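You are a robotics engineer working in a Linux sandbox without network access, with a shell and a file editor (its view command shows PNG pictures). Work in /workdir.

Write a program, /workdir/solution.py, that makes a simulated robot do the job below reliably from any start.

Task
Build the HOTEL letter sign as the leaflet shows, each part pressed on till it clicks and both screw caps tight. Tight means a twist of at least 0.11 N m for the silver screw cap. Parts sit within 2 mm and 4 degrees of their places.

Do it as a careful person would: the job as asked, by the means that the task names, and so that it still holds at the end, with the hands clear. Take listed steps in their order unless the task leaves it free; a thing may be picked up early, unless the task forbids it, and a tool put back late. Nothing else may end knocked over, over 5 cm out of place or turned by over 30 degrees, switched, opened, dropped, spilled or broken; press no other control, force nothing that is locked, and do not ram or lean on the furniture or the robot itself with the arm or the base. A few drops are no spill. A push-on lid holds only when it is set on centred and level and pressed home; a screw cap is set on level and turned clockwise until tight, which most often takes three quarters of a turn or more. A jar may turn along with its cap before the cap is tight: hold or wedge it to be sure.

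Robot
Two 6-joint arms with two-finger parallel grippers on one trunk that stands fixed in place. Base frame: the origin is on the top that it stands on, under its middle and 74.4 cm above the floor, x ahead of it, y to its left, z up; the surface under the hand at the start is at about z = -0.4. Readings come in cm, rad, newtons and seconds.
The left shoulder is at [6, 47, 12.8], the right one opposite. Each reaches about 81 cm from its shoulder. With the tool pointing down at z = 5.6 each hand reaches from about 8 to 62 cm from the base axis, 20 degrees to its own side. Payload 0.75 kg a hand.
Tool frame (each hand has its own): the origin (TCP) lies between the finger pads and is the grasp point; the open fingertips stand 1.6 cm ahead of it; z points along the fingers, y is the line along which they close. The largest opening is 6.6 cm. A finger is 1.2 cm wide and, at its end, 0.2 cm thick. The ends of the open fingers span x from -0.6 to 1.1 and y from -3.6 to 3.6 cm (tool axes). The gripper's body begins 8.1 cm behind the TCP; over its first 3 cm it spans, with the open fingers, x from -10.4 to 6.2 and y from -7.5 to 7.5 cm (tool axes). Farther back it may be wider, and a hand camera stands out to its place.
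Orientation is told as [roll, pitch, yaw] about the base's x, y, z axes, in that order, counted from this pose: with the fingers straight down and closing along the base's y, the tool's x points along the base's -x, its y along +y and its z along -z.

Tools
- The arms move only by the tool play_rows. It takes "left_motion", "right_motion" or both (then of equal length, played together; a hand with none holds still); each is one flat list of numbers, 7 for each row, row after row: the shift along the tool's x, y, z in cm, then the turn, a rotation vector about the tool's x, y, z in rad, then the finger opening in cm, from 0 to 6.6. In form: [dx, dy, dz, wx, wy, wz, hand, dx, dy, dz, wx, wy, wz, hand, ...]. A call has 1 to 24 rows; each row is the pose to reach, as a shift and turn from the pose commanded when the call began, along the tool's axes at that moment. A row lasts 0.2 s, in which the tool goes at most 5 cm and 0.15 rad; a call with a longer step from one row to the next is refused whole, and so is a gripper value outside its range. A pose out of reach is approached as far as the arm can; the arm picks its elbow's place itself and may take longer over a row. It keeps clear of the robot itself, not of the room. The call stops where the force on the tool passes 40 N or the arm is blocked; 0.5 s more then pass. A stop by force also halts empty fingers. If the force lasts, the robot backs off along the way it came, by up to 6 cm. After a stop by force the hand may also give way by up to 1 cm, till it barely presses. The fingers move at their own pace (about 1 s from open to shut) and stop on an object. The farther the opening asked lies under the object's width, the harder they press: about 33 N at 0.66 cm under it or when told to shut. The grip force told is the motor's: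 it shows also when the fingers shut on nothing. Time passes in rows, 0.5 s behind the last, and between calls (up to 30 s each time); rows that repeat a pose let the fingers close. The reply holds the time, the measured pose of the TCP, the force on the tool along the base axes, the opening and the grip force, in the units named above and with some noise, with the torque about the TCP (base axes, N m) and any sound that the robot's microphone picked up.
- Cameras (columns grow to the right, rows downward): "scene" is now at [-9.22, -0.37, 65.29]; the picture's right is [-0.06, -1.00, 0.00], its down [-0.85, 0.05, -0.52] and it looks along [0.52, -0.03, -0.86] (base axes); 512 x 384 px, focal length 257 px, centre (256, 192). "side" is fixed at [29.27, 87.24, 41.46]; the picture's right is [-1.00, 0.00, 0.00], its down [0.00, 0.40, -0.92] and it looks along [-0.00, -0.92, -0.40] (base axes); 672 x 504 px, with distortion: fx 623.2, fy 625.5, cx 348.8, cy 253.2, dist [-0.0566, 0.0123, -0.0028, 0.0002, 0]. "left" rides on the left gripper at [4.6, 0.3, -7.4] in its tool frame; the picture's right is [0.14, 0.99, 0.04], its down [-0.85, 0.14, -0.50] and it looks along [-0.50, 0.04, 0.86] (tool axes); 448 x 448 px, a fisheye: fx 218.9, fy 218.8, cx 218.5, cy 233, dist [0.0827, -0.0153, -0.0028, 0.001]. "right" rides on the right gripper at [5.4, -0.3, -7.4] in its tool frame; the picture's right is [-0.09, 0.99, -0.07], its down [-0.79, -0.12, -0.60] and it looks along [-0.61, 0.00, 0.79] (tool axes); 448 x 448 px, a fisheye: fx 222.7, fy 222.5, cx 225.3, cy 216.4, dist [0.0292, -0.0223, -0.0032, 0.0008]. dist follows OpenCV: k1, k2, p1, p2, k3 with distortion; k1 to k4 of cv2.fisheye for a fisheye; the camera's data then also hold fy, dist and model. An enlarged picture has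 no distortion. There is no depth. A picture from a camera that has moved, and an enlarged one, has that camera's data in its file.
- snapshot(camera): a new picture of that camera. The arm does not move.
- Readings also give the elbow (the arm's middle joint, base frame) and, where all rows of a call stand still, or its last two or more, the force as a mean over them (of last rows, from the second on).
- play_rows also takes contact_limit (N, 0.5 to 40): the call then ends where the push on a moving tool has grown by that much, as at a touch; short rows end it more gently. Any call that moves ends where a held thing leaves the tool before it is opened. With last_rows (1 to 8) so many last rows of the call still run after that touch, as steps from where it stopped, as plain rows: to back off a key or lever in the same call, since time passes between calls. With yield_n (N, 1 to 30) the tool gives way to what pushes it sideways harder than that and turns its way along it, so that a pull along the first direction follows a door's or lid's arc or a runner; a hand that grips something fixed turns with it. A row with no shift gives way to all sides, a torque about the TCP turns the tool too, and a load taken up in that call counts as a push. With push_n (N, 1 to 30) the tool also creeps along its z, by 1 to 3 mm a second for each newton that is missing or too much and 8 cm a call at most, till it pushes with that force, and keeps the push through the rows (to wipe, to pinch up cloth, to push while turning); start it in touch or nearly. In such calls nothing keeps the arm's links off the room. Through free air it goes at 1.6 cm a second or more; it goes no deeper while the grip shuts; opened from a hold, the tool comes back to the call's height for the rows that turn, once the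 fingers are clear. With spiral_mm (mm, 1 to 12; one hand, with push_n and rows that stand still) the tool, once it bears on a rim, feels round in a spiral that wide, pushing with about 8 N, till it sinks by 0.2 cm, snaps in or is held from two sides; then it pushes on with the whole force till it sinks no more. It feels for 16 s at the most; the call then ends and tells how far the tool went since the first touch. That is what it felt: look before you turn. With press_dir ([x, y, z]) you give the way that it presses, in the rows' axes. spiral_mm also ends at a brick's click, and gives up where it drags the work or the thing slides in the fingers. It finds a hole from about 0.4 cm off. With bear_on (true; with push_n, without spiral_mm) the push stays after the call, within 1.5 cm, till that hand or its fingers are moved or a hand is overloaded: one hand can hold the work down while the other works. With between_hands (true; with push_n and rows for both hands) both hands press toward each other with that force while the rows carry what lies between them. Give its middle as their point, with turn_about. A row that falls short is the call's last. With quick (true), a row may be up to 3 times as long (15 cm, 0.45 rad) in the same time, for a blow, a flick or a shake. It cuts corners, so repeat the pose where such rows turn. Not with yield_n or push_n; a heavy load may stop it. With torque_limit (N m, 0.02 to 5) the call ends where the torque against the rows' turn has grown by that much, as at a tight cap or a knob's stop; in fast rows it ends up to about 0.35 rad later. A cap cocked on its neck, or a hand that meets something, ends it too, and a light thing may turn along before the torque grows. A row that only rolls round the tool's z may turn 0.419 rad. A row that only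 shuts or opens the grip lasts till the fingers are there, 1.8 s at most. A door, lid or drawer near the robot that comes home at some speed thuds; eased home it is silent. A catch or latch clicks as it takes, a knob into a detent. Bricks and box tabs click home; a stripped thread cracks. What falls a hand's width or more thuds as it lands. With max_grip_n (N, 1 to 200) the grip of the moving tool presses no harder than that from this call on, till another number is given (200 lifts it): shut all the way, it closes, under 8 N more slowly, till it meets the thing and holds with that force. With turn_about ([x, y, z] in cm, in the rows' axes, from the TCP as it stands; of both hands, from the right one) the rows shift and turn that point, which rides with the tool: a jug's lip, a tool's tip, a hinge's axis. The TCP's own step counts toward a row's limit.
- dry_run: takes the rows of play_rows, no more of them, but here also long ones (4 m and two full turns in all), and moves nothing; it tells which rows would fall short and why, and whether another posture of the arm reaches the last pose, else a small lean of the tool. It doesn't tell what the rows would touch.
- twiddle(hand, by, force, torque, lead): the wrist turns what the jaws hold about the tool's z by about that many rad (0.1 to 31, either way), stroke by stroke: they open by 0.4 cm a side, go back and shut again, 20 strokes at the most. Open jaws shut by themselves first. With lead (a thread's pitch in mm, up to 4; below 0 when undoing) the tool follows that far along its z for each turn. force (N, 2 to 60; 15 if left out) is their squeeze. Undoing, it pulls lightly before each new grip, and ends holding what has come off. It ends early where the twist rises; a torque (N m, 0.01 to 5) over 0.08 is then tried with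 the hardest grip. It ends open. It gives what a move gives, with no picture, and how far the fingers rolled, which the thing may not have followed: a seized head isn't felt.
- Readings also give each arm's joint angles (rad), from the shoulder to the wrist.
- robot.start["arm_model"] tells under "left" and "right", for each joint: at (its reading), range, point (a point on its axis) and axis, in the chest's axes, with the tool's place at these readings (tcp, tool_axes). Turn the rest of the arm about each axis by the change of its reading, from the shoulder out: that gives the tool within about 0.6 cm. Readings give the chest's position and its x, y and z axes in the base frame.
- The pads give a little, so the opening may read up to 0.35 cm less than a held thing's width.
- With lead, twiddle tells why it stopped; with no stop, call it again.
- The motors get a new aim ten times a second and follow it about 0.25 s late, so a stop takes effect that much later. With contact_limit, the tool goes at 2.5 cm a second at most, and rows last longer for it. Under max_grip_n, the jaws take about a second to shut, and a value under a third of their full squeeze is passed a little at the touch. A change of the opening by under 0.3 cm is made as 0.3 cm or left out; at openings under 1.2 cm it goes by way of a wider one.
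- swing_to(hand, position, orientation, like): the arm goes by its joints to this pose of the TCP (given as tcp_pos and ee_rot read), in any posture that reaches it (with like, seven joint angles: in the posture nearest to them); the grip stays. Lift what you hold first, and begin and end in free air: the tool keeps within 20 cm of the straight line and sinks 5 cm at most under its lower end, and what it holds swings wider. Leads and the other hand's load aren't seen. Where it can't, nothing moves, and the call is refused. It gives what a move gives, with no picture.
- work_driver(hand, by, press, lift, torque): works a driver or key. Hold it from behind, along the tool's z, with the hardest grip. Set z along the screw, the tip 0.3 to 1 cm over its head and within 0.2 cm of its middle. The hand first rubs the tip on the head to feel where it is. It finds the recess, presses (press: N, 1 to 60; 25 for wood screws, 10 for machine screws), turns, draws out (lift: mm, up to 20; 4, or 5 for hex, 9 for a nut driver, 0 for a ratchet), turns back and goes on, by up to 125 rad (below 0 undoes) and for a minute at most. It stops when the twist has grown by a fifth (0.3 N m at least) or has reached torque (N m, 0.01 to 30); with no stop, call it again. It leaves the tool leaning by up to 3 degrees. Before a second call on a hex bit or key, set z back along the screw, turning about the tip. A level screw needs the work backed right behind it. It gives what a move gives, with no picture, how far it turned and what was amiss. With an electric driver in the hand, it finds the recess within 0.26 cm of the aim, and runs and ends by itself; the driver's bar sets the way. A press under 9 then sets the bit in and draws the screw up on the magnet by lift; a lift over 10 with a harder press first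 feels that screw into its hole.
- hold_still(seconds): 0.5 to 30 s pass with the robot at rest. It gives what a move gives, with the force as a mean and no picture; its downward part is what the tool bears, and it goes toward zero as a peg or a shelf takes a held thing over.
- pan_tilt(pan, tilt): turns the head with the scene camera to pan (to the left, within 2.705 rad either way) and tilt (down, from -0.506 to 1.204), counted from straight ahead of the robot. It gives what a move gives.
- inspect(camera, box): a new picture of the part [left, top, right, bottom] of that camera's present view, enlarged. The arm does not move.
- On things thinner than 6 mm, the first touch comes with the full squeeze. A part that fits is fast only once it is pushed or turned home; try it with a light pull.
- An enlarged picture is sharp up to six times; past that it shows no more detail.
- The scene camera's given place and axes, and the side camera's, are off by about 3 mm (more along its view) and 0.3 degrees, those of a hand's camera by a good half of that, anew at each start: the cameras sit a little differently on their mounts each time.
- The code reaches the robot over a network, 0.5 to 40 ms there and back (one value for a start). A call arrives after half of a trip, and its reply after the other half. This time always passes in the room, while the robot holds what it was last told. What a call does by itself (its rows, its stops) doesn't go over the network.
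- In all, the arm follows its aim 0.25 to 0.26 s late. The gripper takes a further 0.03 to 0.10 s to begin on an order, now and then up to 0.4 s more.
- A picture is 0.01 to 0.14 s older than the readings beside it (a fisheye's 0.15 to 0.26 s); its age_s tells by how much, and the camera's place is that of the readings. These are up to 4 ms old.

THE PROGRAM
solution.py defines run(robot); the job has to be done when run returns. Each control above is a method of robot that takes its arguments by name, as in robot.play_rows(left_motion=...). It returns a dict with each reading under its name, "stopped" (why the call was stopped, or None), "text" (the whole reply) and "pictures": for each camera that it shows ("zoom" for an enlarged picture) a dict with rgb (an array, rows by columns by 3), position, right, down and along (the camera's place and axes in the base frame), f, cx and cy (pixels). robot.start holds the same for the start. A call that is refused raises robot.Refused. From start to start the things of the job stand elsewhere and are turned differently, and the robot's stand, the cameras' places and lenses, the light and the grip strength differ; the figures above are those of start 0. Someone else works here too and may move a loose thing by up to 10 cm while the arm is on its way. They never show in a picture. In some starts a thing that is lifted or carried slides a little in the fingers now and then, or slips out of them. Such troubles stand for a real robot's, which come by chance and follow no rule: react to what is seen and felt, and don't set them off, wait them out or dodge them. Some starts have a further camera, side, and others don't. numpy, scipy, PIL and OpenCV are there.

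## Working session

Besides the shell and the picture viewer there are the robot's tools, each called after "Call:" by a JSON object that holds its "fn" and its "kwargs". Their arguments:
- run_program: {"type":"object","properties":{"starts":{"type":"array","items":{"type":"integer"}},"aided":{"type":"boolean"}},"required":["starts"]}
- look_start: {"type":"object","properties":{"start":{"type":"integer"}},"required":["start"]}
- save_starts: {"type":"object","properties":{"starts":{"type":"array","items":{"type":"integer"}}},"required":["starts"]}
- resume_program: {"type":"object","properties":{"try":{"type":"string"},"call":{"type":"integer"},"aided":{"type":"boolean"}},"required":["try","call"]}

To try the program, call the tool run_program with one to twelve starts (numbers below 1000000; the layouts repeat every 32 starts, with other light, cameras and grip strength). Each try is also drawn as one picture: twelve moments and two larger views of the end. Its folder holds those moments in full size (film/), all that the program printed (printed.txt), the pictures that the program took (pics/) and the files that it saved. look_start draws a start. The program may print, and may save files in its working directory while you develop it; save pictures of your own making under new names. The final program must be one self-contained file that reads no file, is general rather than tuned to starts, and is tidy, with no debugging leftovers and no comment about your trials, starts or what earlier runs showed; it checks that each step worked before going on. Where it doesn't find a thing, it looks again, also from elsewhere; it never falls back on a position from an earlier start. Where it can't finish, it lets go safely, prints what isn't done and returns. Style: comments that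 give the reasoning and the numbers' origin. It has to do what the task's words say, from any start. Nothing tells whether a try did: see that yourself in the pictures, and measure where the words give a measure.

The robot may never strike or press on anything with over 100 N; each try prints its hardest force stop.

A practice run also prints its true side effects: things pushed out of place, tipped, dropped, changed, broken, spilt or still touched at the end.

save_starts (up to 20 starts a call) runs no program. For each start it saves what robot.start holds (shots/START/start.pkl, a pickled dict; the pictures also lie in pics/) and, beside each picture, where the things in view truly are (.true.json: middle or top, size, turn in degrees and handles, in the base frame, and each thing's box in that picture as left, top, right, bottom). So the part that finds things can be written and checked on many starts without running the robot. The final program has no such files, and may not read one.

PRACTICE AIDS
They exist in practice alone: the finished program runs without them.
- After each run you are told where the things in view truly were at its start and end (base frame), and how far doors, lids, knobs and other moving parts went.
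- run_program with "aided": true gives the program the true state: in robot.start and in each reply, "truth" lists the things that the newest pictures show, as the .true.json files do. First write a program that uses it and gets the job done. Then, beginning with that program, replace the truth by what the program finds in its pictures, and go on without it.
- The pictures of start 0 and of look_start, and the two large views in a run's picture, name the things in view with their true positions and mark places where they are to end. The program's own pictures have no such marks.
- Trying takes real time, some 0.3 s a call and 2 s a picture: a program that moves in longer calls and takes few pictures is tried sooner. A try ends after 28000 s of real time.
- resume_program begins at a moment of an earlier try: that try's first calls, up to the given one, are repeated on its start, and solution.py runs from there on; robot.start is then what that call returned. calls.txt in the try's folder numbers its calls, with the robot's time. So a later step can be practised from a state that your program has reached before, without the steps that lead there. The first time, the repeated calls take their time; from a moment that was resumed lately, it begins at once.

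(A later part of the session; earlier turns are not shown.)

```bash
cd /workdir && cat src/g_bench.py
```

```text
# --------------------------------------------------------------------------
# What is known about the bench
# --------------------------------------------------------------------------

KINDS = ("bar", "block", "face", "module", "cap")  # in the order of search: least mistakable first
KIT = ([("bar", "")] + [(kind, letter) for kind in ("block", "face") for letter in LETTERS]
       + [("module", "")] * 5 + [("cap", "")] * 2)


def rolled(T, quarters):
    """A module's or bar's pose, turned about its long axis."""
    return T @ pose(turn=(0, quarters * np.pi / 2, 0))


def grey_patches(view, grey):
    """Places on the bench that look grey or white, and their colours."""
    points = Relief.points(0)[120:560:12, 120:1000:12]
    colours = view.sample(view.project(points))
    plain = tints(colours, grey)["block"] > 0.99
    return points[plain], colours[plain]


class Bench:
    """The plate, its surroundings, and the loose and the seated parts."""

    def __init__(self, view, plate, scale):
        self.scale, self.shapes = scale, kit_shapes(scale)
        self.plate = Body(self.shapes["plate", ""], plate, "plate")
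        self.mat = Body(self.shapes["mat", ""], plate, "mat")
        self.room = surroundings(plate, scale)
        self.loose, self.seated, self.refuted = [], [], []
        self.level = plate[2, 3] - SIZE["plate_z"] * scale
        self.grey = np.median(view.sample(view.project(np.linspace((9, -30, 0), (9, 30, 0), 60))), 0)
        self.patches, self.colours = grey_patches(view, self.grey)
        self.floor = Relief(-9, [self.mat] + self.room).heights
        self.cluttered = 0
        survey = self.search(view, KINDS[:3])
        pixels = survey.above.project(Relief.points(self.level))
        self.cluttered = survey.above.sample(pixels, survey.clutter())

    def sign(self, but=None):
        return [body for body in [self.plate] + self.seated if body is not but]

    def things(self, but=None):
        return self.sign(but) + [part for part in self.loose if part is not but]

    def relief(self, but=None):
        """What a hand has to clear. Other people's things are taken to be 4 cm high."""
        return Relief(self.floor + 4 * self.cluttered, self.things(but))

    def grey_in(self, view):
        """The table's grey as a view would show it: each camera has its own colour cast."""
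        pixels = view.project(self.patches)
        pairs = np.array([view.sample(pixels), self.colours]) + 10
        new, old = pairs[:, view.shows(pixels) & (abs(pairs - 160) < 95).all((0, 2))]
        gain = np.median(unit(new / old), 0) if len(new) > 10 else np.ones(3)
        return (self.grey + 10) * gain / gain[1] - 10

    def missing(self):
        keys = list(KIT)
        for part in self.loose + self.seated:
            keys.remove((part.kind, part.letter))
        return keys

    def review(self, view):
        """Checks in a new panorama where everything is, and forgets what isn't there."""
        fit = fit_body(view, self.plate, self.things(self.plate), spread((0.3, 0.3, 0.01), (1e-4, 1e-4, 0.01)))
        if fit.score > 0.7:
            for body in self.sign()[::-1]:
                body.T = fit.T @ inv(self.plate.T) @ body.T
        suspects = [part for part in self.seated if part.was_fast and not part.fast]
        if suspects or len(self.seated) == len(KIT):
            for part in [part for part in self.seated if self.is_gone(view, part)]:
                self.seated.remove(part)
                for suspect in suspects if part.fast else ():
                    suspect.fast = True
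        found = [self.find_again(view, part) for part in self.loose]
        self.loose = apart([pair for pair in found if pair[1] > least_score(pair[0].kind)], 0)

    def is_gone(self, view, part):
        """Whether a part should show in its seat and doesn't; there it would score over 0.75."""
        others = self.things(part)
        return (len(own_edges(view, part, others)[0]) > 30
                and fit_body(view, part, others, spread(0.1, 0.02)).score < 0.6)

    def unseat(self, part):
        self.seated.remove(part)
        self.loose.append(part)

    def find_again(self, view, part):
        """Like identify. A part left at its seat is more likely stuck in it than lying on it."""
        others = self.things(part)
        ground = Relief(self.floor, others)
        found, score = self.identify(view, part, others, ground)
        if part.seat is not None or score < least_score(part.kind) + 0.1:
            propped, better = self.identify(view, part, others, None)
            if better > score + (0.1 if part.seat is None else -0.05):
                # If a loose part seems to reach into the ground, it is nearer than it seems.
                sunk = ground.under(propped.points()).min() - propped.points()[:, 2].min()
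                lift = view.rising(propped.T) * max(sunk, 0) * (part.seat is None)
                return propped.at(pose(lift) @ propped.T), better
        return found, score

    def search(self, view, kinds=KINDS):
        """Looks for the missing parts: lying as usual, then on other faces. Only then
        does it take doubtful finds, and last of all parts that are propped up."""
        survey = Survey(view, self.mat, self.level, self.grey_in(view))
        found = collections.defaultdict(list)
        survey.rule_out(self.loose + self.room, self.sign() + [self.mat])
        survey.free &= Relief(self.cluttered, []).under(survey.floor) == 0
        for way, kind in itertools.product(("usual", "other", "doubtful", "propped"), kinds):
            least = least_score(kind) + 0.12 * (way in ("usual", "other"))
            while True:
                for key in dict.fromkeys(self.missing()):
                    if key[0] == kind and way != "doubtful":
                        found[kind] += self.try_guesses(survey, key, way)
                # An L is most of a T or an E, so a spot goes to the letter that fits best.
                known = len(self.loose)
                for part, score in sorted(found[kind], key=lambda pair: -pair[1]):
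                    if (kind, part.letter) in self.missing():
                        self.loose += apart([(part, score)], least, self.loose)
                if len(self.loose) == known:
                    break
                survey.rule_out(self.loose[known:])
        return survey

    def try_guesses(self, survey, key, way):
        """Fits a part at the survey's guesses until it has enough sure finds. Gives (part, score) pairs."""
        part, others, found = Body(self.shapes[key], None, *key), self.things(), []
        ground = None if way == "propped" else Relief(self.floor, others)
        tries = dict(module=100, cap=30).get(part.kind, 8) if ground else 8
        for T in survey.guesses(part, way != "other")[:tries]:
            # Twice not there for the hand camera: something else looks like the part.
            if sum(other == key and norm(T[:3, 3] - spot) < 1.5 for other, spot in self.refuted) < 2:
                guess, score = self.identify(survey.view, part.at(T), others, ground)
                if part.letter and way == "usual" and 0.45 < score < 0.78:
                    guess, score = self.find_again(survey.view, guess)  # a mere corner may be on the mat
                # Odd poses have to fit better, and so do finds on top of other parts' edges.
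                perched = guess.points()[:, 2].min() > self.plate.T[2, 3] + 0.5
                found.append((guess, score - 0.1 * (way != "usual") - 0.1 * perched))
            if len(apart(found, 0.8, self.loose)) == self.missing().count(key) and part.letter not in ("T", "L"):
                break
        return found

    def refute(self, part):
        self.loose.remove(part)
        self.refuted.append(((part.kind, part.letter), part.T[:3, 3]))

    def identify(self, view, part, others, ground):
        """Fits a part near where it is thought to lie, on the ground if one is given, and
        settles which way up it is. Gives the part as found and a score from 0 to 1."""
        def fitted(T):
            if ground:
                return fit_resting(view, part.at(T), others, ground)
            # Propped up, its ends may be 5 mm off in any direction.
            levers = norm(part.shape.half * (1 - np.eye(3)))
            return fit_body(view, part.at(T), others, spread(0.25, np.minimum(0.25, 0.5 / levers), T))

        fit, tops = fitted(part.T), part.tops
        if part.kind == "bar":
            # In its groove it scores over 0.75, though a pose on the groove may look as good.
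            groove = min((rolled(T, quarters) for T in seats_of(self, "bar", 0) for quarters in (0, 2)),
                         key=lambda T: norm(gap(T, part.T)))
            sunk = fit_body(view, part.at(groove), others, spread(0.05, 0.003))
            other = fitted(rolled(fit.T, 1))
            if sunk.score > 0.72 and norm((groove - part.T)[:3, 3]) < 2:
                fit = sunk
            elif other.score > fit.score + 0.05 * tops[0]:
                fit, tops = other, np.zeros(4)
        if part.kind == "module":
            tops = seen_leds(view, part.at(fit.T), others, self.scale)
            # Unless seen otherwise, the LEDs are not underneath: that way it would rock.
            quarters = np.argmax(tops - [0.7 * (rolled(fit.T, k)[2, 2] < -0.7) for k in range(4)])
            if quarters:
                fit, tops = fitted(rolled(fit.T, quarters)), np.roll(tops, -quarters)
        part = part.at(fit.T)
        part.tops = tops
        core = apply(part.T, part.shape.core)
        pixels = view.project(core[~hidden(view.T[:3, 3], core, others)])
        tint = tints(view.sample(pixels[view.shows(pixels)]), self.grey_in(view))[part.kind]
        # From close by, edges tell more than colours do: the hand's shade is lit by the mat.
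        coloured = max(ramp(tint.sum() / (len(tint) + 1), 0.2, 0.6), 0.8 * (norm((part.T - view.T)[:3, 3]) < 18))
        # Any bundle of long lines fits most of a module's edges, but not its ends.
        return part, fit.score * coloured * ramp(fit.count, 5, 20) * ramp(fit.worst, 0.15, 0.5)


def least_score(kind):
    """Parts score over 0.8 and chance under 0.65, but a cap mirrors the ground and shows faintly."""
    return 0.55 if kind == "cap" else 0.68


def apart(found, least, known=()):
    """Of (part, score) pairs, the good parts that overlap no known or better one, best first."""
    parts = []
    for part, score in sorted(found, key=lambda pair: -pair[1]):
        points = np.vstack([part.points(), apply(part.T, part.shape.core)])
        if score > least and all(other.distance(points).min() > -0.2 for other in [*known, *parts]):
            parts.append(part)
    return parts


def seen_leds(view, module, others, scale):
    """Updates what is known of a module's faces. The LEDs are yellower than what is on
    either side of them: by 11 % at least even under glare, still by 5 % seen edge on."""
    eye, tops = view.T[:3, 3], module.tops.copy()
    spots = scale * np.array([(x, side * SIZE["led_y"] + y, SIZE["module_z"] / 2 + 0.06)
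                              for side in (-1, 1) for y in (-0.6, -0.12, 0.12, 0.6)
                              for x in (-0.15, 0, 0.15)])
    for k in range(4):
        T = rolled(module.T, k)
        points = apply(T, spots)
        pixels = view.project(points)
        clear = (view.shows(pixels) & ~hidden(eye, points, others)).reshape(2, -1).all(1)
        r, g, b = np.log(view.sample(pixels).reshape(2, 4, 3, 3).mean(2) + 10).T
        if clear.any():
            yellow = ([-0.5, 0.5, 0.5, -0.5] @ ((r + g) / 2 - b))[clear].min()
            facing = T[:3, 2] @ unit(eye - points.mean(0))
            if yellow > 0.035 + 0.025 * max(facing, 0):
                tops[k] += ramp(facing, -0.12, 0.2) * (1 - tops[k])
            else:
                tops[k] -= ramp(facing, 0, 0.3) * (1 + tops[k])
    return tops


def fit_resting(view, body, others, ground, shift=0.25, turn=0.07):
    """Fits a part that lies on something, level or tipped over an edge.

    A picture tells distance poorly, so the part is slid along the line of
    sight until it touches the ground.
    """
    def outline(T):
        # Shrunk a little, so that what merely stands beside it doesn't count.
        arms = body.shape.points[::2] @ T[:3, :3].T
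        return arms - 0.2 * unit(arms * [1, 1, 0])

    def grounded(T):
        ways = np.arange(-3, 6, 0.02)[:, None] * view.rising(T)
        points = T[:3, 3] + outline(T) + ways[:, None]
        return pose(ways[((ground.under(points) > points[..., 2]).sum(1) <= 1).argmax()]) @ T

    T = grounded(levelled(body.T))
    arms = outline(T)
    heights = ground.under(T[:3, 3] + arms)
    fit = fit_body(view, body.at(T), others, spread((shift, shift, 0.01), (0.003, 0.003, turn)))
    if np.ptp(heights) > 0.2:
        # It takes the slope that lets its centre of mass lie lowest; that is near its middle.
        slopes = np.mgrid[-0.6:0.61:0.03, -0.6:0.61:0.03].reshape(2, -1).T
        middle = (heights - arms[:, 2] - slopes @ arms[:, :2].T).max(1)
        # It looks the same if its points rise along the line of sight, which turns it as well.
        yaws = np.cross(arms, view.rising(T))[:, 2] @ arms[:, :2] / (arms[:, :2] ** 2).sum()
        yaw = yaws @ np.cross(gap(T, body.T)[3:], UP)[:2]
        for a, b in {tuple(slopes[np.argmin(middle + slopes @ arm[:2] * 0.3)]) for arm in arms[::9]}:
            if np.hypot(a, b) > 0.05:
                start = grounded(moved(T, np.r_[0, 0, 0, b, -a, yaw + yaws @ (a, b)]))
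                tipped = fit_body(view, body.at(start), others, spread((shift, shift, 0.01), (0.05, 0.05, turn)))
                tipped.score -= 0.02
                fit = max(fit, tipped, key=lambda f: f.score)
    fit.T = grounded(fit.T)
    return fit
```

```bash
cd /workdir && cat src/j_run.py
```

```text
# --------------------------------------------------------------------------
# The job
# --------------------------------------------------------------------------

# The leaflet's steps after the first (the plate lies in its stops): which parts, and how many.
STEPS = dict(module=5, block=5, face=5, bar=1, cap=2)
# A part takes two to five actions, an upside-down bar ten. After so many in vain, the job is given up.
PATIENCE = 50


class Job:
    """Decides what to do next from what is known, so it can go on after any mishap."""

    def __init__(self, robot):
        self.robot = Listener(robot)
        self.arms = [Arm(self.robot, "left"), Arm(self.robot, "right")]
        self.bench = self.camera = self.fitter = None
        # In turn, so that a false find (a lamp mirrored in the plate) doesn't keep it from the others.
        self.lookouts = itertools.cycle(itertools.product(self.arms, ((42, 32), (24, 40), (38, 10), (15, 12))))

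    def open_seats(self):
        done = [(part.kind, part.seat) for part in self.bench.seated if part.fast] if self.bench else []
        return [(kind, i) for kind in STEPS for i in range(STEPS[kind]) if (kind, i) not in done]

    def begin(self):
        """Clears the view, and finds the plate and the parts."""
        for arm in self.arms:
            arm.swing(arm.chain.angles(arm.rest))
        for pan, tilt in ((0, 1.0), (0.2, 0.9), (-0.2, 1.1)):
            self.robot.pan_tilt(pan=pan, tilt=tilt)
            view = panorama(self.robot)
            plate = find_plate(view)
            if plate:
                self.bench, self.camera = Bench(view, *plate), view.T
                self.bench.search(view)
                self.fitter = Fitter(self.robot, self.arms, self.bench)
                return
        raise Mishap("the plate is nowhere to be seen")

    def survey(self):
        self.fitter.use(None)
        view = panorama(self.robot)
        view.T = self.camera
        self.bench.review(view)
        self.bench.search(view)

    def look_around(self):
        """Looks for missing parts again, and then with the hand cameras from all over the bench."""
        bench = self.bench
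        self.survey()
        for _ in range(8):
            if bench.missing():
                arm, (x, y) = next(self.lookouts)
                self.fitter.use(arm)
                spot = (x, y * np.sign(arm.chain.shoulder[1]), bench.level + 14)
                arm.travel(pose(spot, DOWN), bench.relief(), WIDEST)
                bench.search(arm.look(bench.things() + [bench.mat]))
        if bench.missing():
            bench.refuted.clear()
            raise Mishap("a part is nowhere to be seen")

    def recover(self):
        """Sets down what is held, draws the arms in and looks over the bench anew."""
        fitter = self.fitter
        if not fitter:
            return
        if fitter.arm:
            fitter.arm.shunned.append(fitter.arm.T)
        # Unless seen to be gone, what has come loose is under the uppermost part next to the hand.
        uppermost = {(part.kind == "bar", part.seat): part for part in self.bench.seated
                     if part.fast and part.kind != "cap"}
        tips = np.array([apply(arm.T, TIP) for arm in self.arms])
        for part in sorted(uppermost.values(), key=lambda part: part.distance(tips).min())[:self.robot.pops]:
            part.fast, part.was_fast, part.doubts = False, True, 0
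        self.robot.pops = 0
        for arm in sorted(self.arms, key=lambda arm: arm.held is not None):
            if arm.held or norm((arm.T - arm.rest)[:3, 3]) > 5:
                fitter.arm = arm
                if arm.stops > 2:
                    # Its own way out is barred again and again, so the robot is to find one.
                    arm.stops = 0
                    arm.swing(arm.chain.angles(arm.rest))
                if arm.held in self.bench.loose and arm.width > 0.5:
                    arm.go([raised(arm.T, 2)])
                    arm.swing(arm.q)
                    fitter.put_away()
                else:
                    arm.release()
                    arm.swing(arm.q)
                fitter.use(None)
        self.survey()

    def choose(self):
        """The next part and its seat, from the pairing that needs the fewest regrasps."""
        bench, kind = self.bench, self.open_seats()[0][0]
        numbers = [i for other, i in self.open_seats() if other == kind]
        parts = [part for part in bench.loose if part.kind == kind]
        costs = np.full((len(parts), len(numbers)), 100.0)
        for (j, part), (k, i) in itertools.product(enumerate(parts), enumerate(numbers)):
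            if part.letter in ("", LETTERS[i]):
                costs[j, k] = min(4, direct_cost(bench, self.arms, part, seats_of(bench, kind, i)))
        j, k = min(zip(*linear_sum_assignment(costs)), key=lambda pair: costs[pair])
        return parts[j], numbers[k]

    def move(self, part, number=None):
        """Brings a part one move nearer to the seat with that number or, with none, out of the way."""
        bench, fitter = self.bench, self.fitter
        moves = next_moves(bench, self.arms, part, [] if number is None else seats_of(bench, part.kind, number))
        if not moves:
            bench.refute(part)
            raise Mishap("there is no way to grasp the " + part.kind)
        if not fitter.take(moves[0]):
            return
        move = moves[-1]
        if len(moves) > 1:
            fitter.hand_over(moves[0].target, move)
        if move.last:
            self.robot.clicks = 0
            fitter.insert(move.target)
            part.T, part.seat, part.was_fast, part.doubts = move.target, number, False, 0
            bench.loose.remove(part)
            bench.seated.append(part)
            if part.kind != "cap":
                move.arm.release()
        else:
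            fitter.carry(raised(move.target, 2))
            fitter.check_hold()
            fitter.set_down(move.target)

    def fasten(self, parts):
        """Makes the last of these seated parts fast; any others lie under it."""
        robot, fitter, part = self.robot, self.fitter, parts[-1]
        home = robot.clicks >= len(parts) and part.kind != "cap"
        if not home and (part.doubts >= 2 or robot.clicks < len(parts) - 1):
            self.bench.unseat(part)
            if part.kind != "bar" or not part.bottomed:
                raise Mishap("the part has to come out again")
            # Down on the groove's floor with no click: it is upside down.
            part.T, part.tops = rolled(part.T, 2), np.array([1, -1, -1, -1])
        elif part.kind == "cap":
            home = fitter.screw_on(part)
        elif not home:
            fitter.press_home(part, len(parts))
            home = robot.clicks >= len(parts)
            if not home and part.doubts >= 2 and part.bottomed and part.was_fast:
                home = fitter.stands_out(part) < 0.07
            seen = fitter.seen_in_seat(part) if home and part.kind == "block" else None
            if seen is not None:
                # A block may sit a degree askew, which is more than its face's play.
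                part.T = moved(part.T, gap(part.T, seen) * [1, 1, 0, 0, 0, 1])
        if home:
            robot.clicks = 0
            for part in parts:
                part.fast = True
            for arm in self.arms:
                arm.shunned.clear()
            if not self.open_seats():
                self.survey()

    def advance(self):
        """Does the next thing that the first open step needs."""
        bench = self.bench
        if not bench:
            return self.begin()
        for arm in self.arms:
            if not arm.calibrated:
                self.fitter.calibrate(arm)
        unfastened = [part for part in bench.seated if not part.fast]
        unfastened = [part for part in unfastened if part.kind != "cap"] or unfastened
        if unfastened:
            part, number = unfastened[-1], unfastened[-1].seat
        elif any(part.kind == self.open_seats()[0][0] for part in bench.loose):
            part, number = self.choose()
        else:
            return self.look_around()
        in_place = part.at(seats_of(bench, part.kind, number)[0])
        for other in bench.loose:
            if other is not part and in_place.distance(other.points()).min() < (0.5 if unfastened else 1):
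                return self.move(other)
        return self.fasten(unfastened) if unfastened else self.move(part, number)


def run(robot):
    job, trouble = Job(robot), False
    actions = collections.Counter()
    while max(actions.values(), default=0) < PATIENCE + 5:
        still_open = len(job.open_seats())
        actions[still_open] += 1
        try:
            if trouble:
                job.recover()
                trouble = False
            if still_open and actions[still_open] <= PATIENCE:
                job.advance()
            else:
                if job.fitter:
                    job.fitter.use(None)
                break
        except Mishap as mishap:
            print("Trying anew:", mishap)
            trouble = True
    todo = [f"{kind} {i + 1}" for kind, i in job.open_seats()]
    print("Not done: " + ", ".join(todo) if todo else "The sign is built.")
```

```bash
cd /workdir && ls runs/036_start117 | head -60; python3 mont.py v/a.png 2 1 runs/036_start117/013*.jpg runs/036_start117/015*.jpg; cat src/i_job.py
```

```text
001s.pkl
001survey.jpg
008.pkl
008sight.jpg
010hold.jpg
011hold.jpg
012seated.jpg
013.pkl
013mishap.jpg
013sight.jpg
014s.pkl
014survey.jpg
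015.pkl
015mishap.jpg
015sight.jpg
016s.pkl
016survey.jpg
017.pkl
017sight.jpg
018.pkl
018sight.jpg
019.pkl
019sight.jpg
020.pkl
020sight.jpg
021.pkl
021sight.jpg
022mishap.jpg
023s.pkl
023survey.jpg
024.pkl
024sight.jpg
026hold.jpg
027hold.jpg
028seated.jpg
029.pkl
029sight.jpg
031hold.jpg
032hold.jpg
033seated.jpg
034.pkl
034sight.jpg
036hold.jpg
037hold.jpg
038seated.jpg
039.pkl
039sight.jpg
041hold.jpg
042.pkl
042sight.jpg
044hold.jpg
045hold.jpg
046seated.jpg
047s.pkl
047survey.jpg
048.pkl
048sight.jpg
049.pkl
049sight.jpg
050mishap.jpg


# --------------------------------------------------------------------------
# Handling the parts
# --------------------------------------------------------------------------

# How far above its seat a part first touches: the depth of the slot or the
# groove, the height of the module, the pegs or the stud.
ENTRY = dict(module=SIZE["slot_z"], block=SIZE["module_z"] - SIZE["slot_z"], face=SIZE["peg_z"],
             bar=SIZE["groove_z"], cap=SIZE["stud_z"])
TIGHT = 0.11                                       # N m, as the task gives it


class Fitter:
    """Takes, carries, inserts and fastens parts. One arm works while the other rests."""

    def __init__(self, robot, arms, bench):
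        self.robot, self.arms, self.bench, self.arm = robot, arms, bench, None

    def use(self, arm):
        """Puts the working arm to rest and takes another, or none."""
        if self.arm and self.arm is not arm:
            self.arm.travel(self.arm.rest, self.bench.relief(), WIDEST)
            self.arm.stops = 0
        self.arm = arm

    def calibrate(self, arm):
        """Looks at the sign from several poses, first from a height that no error can bridge."""
        self.use(arm)
        bench, shoulder, mounted = self.bench, arm.chain.shoulder, False
        side = np.sign(shoulder[1])
        way = (bench.plate.T[:3, 3] + (0, 15 * side, 0) - shoulder) * [1, 1, 0]
        x, y, _ = shoulder + unit(way) * np.clip(norm(way), 32, 48)
        for dx, height, yaw, lean in ((0, 20, 0, 0), (4, 15, -0.9, 0.1), (9, 11, 0.7, -0.2)):
            turn = spun("y", lean) @ spun("z", yaw * side) @ DOWN
            arm.go([pose((x + dx, y, bench.level + height), turn)], WIDEST, 4.0)
            mounted = mounted or arm.find_mount()
            arm.look(bench.things())
        arm.calibrated = True

    def look_at(self, part):
        return self.arm.look(self.bench.things(part) + [self.bench.mat], [part])

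    def take(self, move):
        """Picks a part up, unless a closer look calls for another plan."""
        self.use(move.arm)
        arm, bench, part = move.arm, self.bench, move.part
        # The first look is from above, whatever the grasp: a grazing view misjudges distance.
        axis = np.cross((part.T @ move.grasp)[:3, 2], -UP)
        upright = np.r_[0, 0, 0, unit(axis) * max(0, np.arcsin(norm(axis)) - 0.35)]
        arm.travel(backed(moved(part.T, upright) @ move.grasp, 4.5), bench.relief(), WIDEST)
        found, score = bench.find_again(self.look_at(part), part)
        if score < least_score(part.kind) - 0.05:
            bench.refute(part)
            raise Mishap("the part isn't where it was")
        change = gap(part.T, found.T)
        part.T, part.tops = found.T, found.tops
        if norm(change[:3]) > 0.5 or norm(change[3:]) > 0.2:
            return False
        if upright.any():
            arm.go([backed(part.T @ move.grasp, 4.5)])
        self.close_on(move, spread((0.12, 0.12, 0.03), (0.005, 0.005, 0.03)))
        return True

    def close_on(self, move, covariance):
        """Takes a last look from 2 cm, goes down and shuts the fingers."""
        arm, part = move.arm, move.part
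        opening = opening_for(move, self.bench.relief(part))
        for _ in range(3):
            arm.settle(backed(part.T @ move.grasp, 2), 0.25, 2, opening)
            fit = fit_body(self.look_at(part), part, self.bench.things(part), covariance)
            if fit.score < least_score(part.kind) - 0.2:
                raise Mishap("the part has just been moved")
            part.T = fit.T
            if arm.settle(part.T @ move.grasp, 0.13, 3, give_up=0.6) < 0.35:
                break
        else:
            raise Mishap("the fingers don't get round the part")
        arm.play([arm.aim], 0)
        # The pads give by about 1 mm.
        if abs(arm.width + 0.1 - move.width) > 0.25:
            raise Mishap("the fingers didn't get the part")
        # Closing has centred and aligned it.
        slide = gap(inv(move.grasp), inv(arm.T) @ part.T) * [1, 0, 1, 0, 1, 0]
        arm.held, arm.hold, arm.grip = part, moved(inv(move.grasp), slide), arm.width
        part.seat = None

    def hand_over(self, place, move):
        """Holds the part out, for the other hand to take."""
        giver, bench = self.arm, self.bench
        self.carry(place)
        self.check_hold()
        self.arm = move.arm
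        self.arm.travel(backed(move.part.T @ move.grasp, 6), bench.relief(), move.width + SLACK)
        self.look_at(move.part)
        self.close_on(move, spread((0.2, 0.2, 0.03), 0.02, self.arm.T))
        giver.release(6)
        giver.travel(giver.rest, bench.relief(), WIDEST)

    def carry(self, T):
        """Brings the held part to a pose."""
        self.arm.travel(T @ inv(self.arm.hold), self.bench.relief(self.arm.held))

    def check_hold(self):
        """Looks where the hand is, and how the part sits in it."""
        arm, bench, part = self.arm, self.bench, self.arm.held
        if arm.width < arm.grip - 0.5:
            raise Mishap("the part has slipped out")
        part.T = arm.T @ arm.hold
        near_sign = bench.plate.distance(part.T[:3, 3]) < 7
        view = arm.look(bench.sign() if near_sign else bench.things(part) + [bench.mat], bench.loose)
        view.T = inv(arm.T) @ arm.calibration.poses(arm.q)[1]
        # Between the fingers it can slide along the tool's x and z, and turn about y. The
        # depth of the narrow bar and caps shows only to 3 mm, worse than the grasp gave it.
        depth = 0.02 if part.kind in ("bar", "cap") else 0.15
        fit = fit_body(view, part.at(arm.hold), [], spread((0.15, 0.05, depth), (0.03, 0.05, 0.02)))
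        if fit.score < 0.85:
            depth = depth if part.kind == "bar" else 0.45
            slid = fit_body(view, part.at(arm.hold), [], spread((0.45, 0.05, depth), (0.03, 0.15, 0.02)))
            fit = slid if slid.score > fit.score + 0.1 else fit
        if fit.score < 0.4:
            raise Mishap("the part doesn't sit in the fingers as it should")
        arm.hold, part.T = fit.T, arm.T @ fit.T

    def set_down(self, T):
        """Lets the held part go at a pose just below it."""
        arm, part = self.arm, self.arm.held
        if norm(gap(T, levelled(T))) > 0.1:
            # It is to tip upright by itself; the next look tells whether it has.
            arm.settle(T @ inv(arm.hold), 0.12, 3)
            part.tops = np.array([0.2, 0, 0, 0])
        else:
            arm.settle(raised(T, 0.3) @ inv(arm.hold), 0.3, 1)
            arm.lower(0.3, 0)
        part.T = levelled(arm.T @ arm.hold)
        part.T = raised(part.T, -self.bench.relief(part).headroom(part.points()))
        arm.release()

    def put_away(self):
        """Sets the held part down on one of the nearest free places that the hand can get to."""
        arm, part = self.arm, self.arm.held
        part.T, relief = arm.T @ arm.hold, self.bench.relief(part)
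        places = np.array([T for T, _ in free_places(part, relief, self.bench.level)])
        tools = places @ inv(arm.hold)
        room = relief.headroom(apply(tools, np.vstack(hand_points(arm.grip + SLACK))), 1.25)
        cost = (arm.chain.strain(tools) + 100 * ramp(room, 0.1, -0.1) + 5 * tools[:, 2, 2]
                + 0.05 * norm(places[:, :3, 3] - part.T[:3, 3]) + np.random.rand(len(places)))
        self.carry(raised(places[cost.argmin()], 2))
        self.set_down(places[cost.argmin()])

    def insert(self, seat):
        """Sets the held part on its seat so that it sinks in. The play is only 0.3 mm."""
        arm, part = self.arm, self.arm.held
        entry = ENTRY[part.kind] * self.bench.scale
        rim = raised(seat, entry)
        if part.kind == "bar":
            # Too long to drop in all at once, it is tilted to dip in with one corner.
            along, front = seat[:3, 1] * np.sign(apply(inv(arm.hold), TIP)[1]), -self.bench.plate.T[:3, 1]
            rim = moved(rim, np.r_[0.2 * UP - 0.6 * along - 0.3 * front,
                                   np.cross(UP, 0.02 * along + 0.13 * front)])
        self.carry(raised(rim, 2))
        self.check_hold()
        # Each try pushes the part a little up between the fingers, so it seems to sink less.
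        # A cap has to sink further, or it would tip off the stud.
        for sunk in (0.3,) * 3 if part.kind == "cap" else (0.2, 0.15, 0.1, 0.05):
            arm.settle(raised(rim, 0.45) @ inv(arm.hold), 0.2, 2)
            self.check_hold()
            arm.settle(arm.above(rim @ inv(arm.hold), 0.15), 0.1, 3)
            arm.lower(arm.offset_from(seat)[2] - entry + 0.3, 2)
            if part.kind == "bar":
                inside = self.slide_into_corner(seat, front, along)
            else:
                # On the rim, it is stirred until it drops in. Not so a block:
                # 3 N sideways lever the module under it out of its slot.
                if part.kind == "cap" or arm.offset_from(seat)[2] > entry - 0.22 and part.kind != "block":
                    arm.stir()
                inside = arm.offset_from(seat)[2] < entry - sunk and norm(arm.offset_from(seat)[:2]) < 0.3
            if inside or self.robot.clicks:
                return
        raise Mishap("the part doesn't go in")

    def slide_into_corner(self, seat, front, along):
        """Slides the bar's low corner to the groove's front wall and along it to the end,
        where the rest can drop in. Tells whether both walls have stopped it."""
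        arm = self.arm
        arm.slide(np.linspace(0.2 * front, 1.6 * front, 8) + 0.2 * ROUND[:8])
        for _ in range(10):
            before = arm.offset_from(seat)
            if abs(before @ front) > 0.4 or before @ along > 0.8:
                break
            arm.slide(np.linspace(0.1 * along, 0.4 * along, 5) + 0.25 * (ROUND[1:6] - ROUND[0]))
            # Friction alone reads up to 6 N; 12 N would shift the mat.
            if -arm.force @ along > 8 and (arm.offset_from(seat) - before) @ along < 0.12:
                arm.play([arm.aim_for(arm.q)])
                arm.lower(0.3, 2)
                return True
        return False

    def seen_in_seat(self, part):
        """The pose in which the hand camera sees an inserted part; None if it isn't in its seat."""
        view = self.arm.look(self.bench.sign(part), self.bench.loose + [part])
        fit = fit_body(view, part, self.bench.sign(part), spread((0.1, 0.1, 0.2), 0.03))
        off = part.at(fit.T).points() - part.points()
        if fit.score > 0.68 and norm(off[:, :2]).max() < 0.35 and abs(off[:, 2].mean()) < ENTRY[part.kind] - 0.1:
            return fit.T
        return None

    def stands_out(self, part):
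        """How far an inserted part is above its seat."""
        T = self.seen_in_seat(part)
        if T is None:
            part.doubts, part.bottomed = part.doubts + 1, False
            raise Mishap("the part isn't in its seat")
        return (T - part.T)[2, 3]

    def go_above(self, part):
        """Brings the fingertips of the hand that is better placed over a seated part."""
        scale = self.bench.scale
        self.use(min(self.arms, key=lambda arm: pressing_pose(arm, part, part.T, scale)[0]
                     + (arm is not self.arm)))
        _, tool, opening = pressing_pose(self.arm, part, part.T, scale)
        self.arm.travel(raised(tool, 2.6), self.bench.relief(), opening)
        return tool

    def press_home(self, part, clicks):
        """Presses on an inserted part with the fingertips, harder and harder until it clicks.

        Pressing from the grip would do worse: the fingers slide from about 22 N
        on, and they twist the part, which levers out the one beneath.
        """
        tool = self.go_above(part)
        arm, high = self.arm, max(self.stands_out(part), 0.15)  # the catch bears 1.5 mm before home
        arm.settle(arm.above(raised(tool, high), 0.35), 0.2, 3)
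        arm.lower(high + 0.2, 3)
        aim, force = arm.aim_for(arm.q), 3
        part.doubts += 1
        # Catches take up to 25 N, friction in the joints some more; at 40 N the robot stops.
        for goal in (18, 24, 29, 33, 36, 39, 42):
            if self.robot.clicks < clicks and norm(arm.force) < 33 and high > -0.5:
                arm.push(-np.outer(np.r_[np.linspace(force, goal, 4)[1:], goal], UP), aim)
                force, high = goal, (arm.T - tool)[2, 3]
                part.bottomed = abs(high) < 0.15
        arm.push(-np.outer(np.linspace(force, 0, 4)[1:], UP), aim)
        arm.go([raised(tool, 2.6)])

    def screw_on(self, cap):
        """Turns a cap clockwise, stroke by stroke, until it is tight. The stops hold the plate."""
        if not (self.arm and self.arm.held):
            self.go_above(cap)
        arm, earlier, width = self.arm, len(cap.twists), 2 * cap.shape.half[0]

        def hand(roll, tool=cap.T @ pose(turn=DOWN) @ pose((0.1, 0, 0) - TIP)):
            """That pose of the tool, turned about the stud until the wrist has this roll."""
            return cap.T @ flat(0, 0, 0, arm.calibration.angles(tool)[5] - roll) @ inv(cap.T) @ tool

        def tight():
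            # While the cap runs free, the reading is the wrist's own friction, 0.1 N m at
            # most, with a noise of 0.03. A weak grip slips on the cap at little over TIGHT.
            net = np.array(cap.twists[earlier:]) - min(0.1, np.median(cap.twists[:24] or 0))
            return net[-2:].sum() / 2 > TIGHT + 0.07 or net[-8:].sum() / 8 > TIGHT

        # The thread has nearly four turns, a stroke 0.8 of one.
        for _ in range(10):
            if not arm.held:
                arm.go([raised(hand(roll), 1.6) for roll in (arm.q[5], 0, -2.6)], width + SLACK)
                arm.settle(raised(hand(-2.6), 1.6), 0.25, 2)
                self.stands_out(cap)
                cap.doubts = 0
                if arm.settle(hand(-2.6), 0.1, 3, give_up=0.6) > 0.35:
                    continue                       # a finger has come down on top of it
                arm.play([arm.aim], 0)
                if arm.width < width - 0.35:
                    raise Mishap("the fingers didn't get the cap")
            roll, tool = arm.q[5], raised(arm.T, -0.1)
            while roll < 2.4 and not tight():
                roll += 0.42
                arm.go([hand(roll, tool)])
                cap.twists.append(arm.torque[2])
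            arm.release(1.5)
            if tight():
                break
        return tight() and self.stands_out(cap) < 0.35
```

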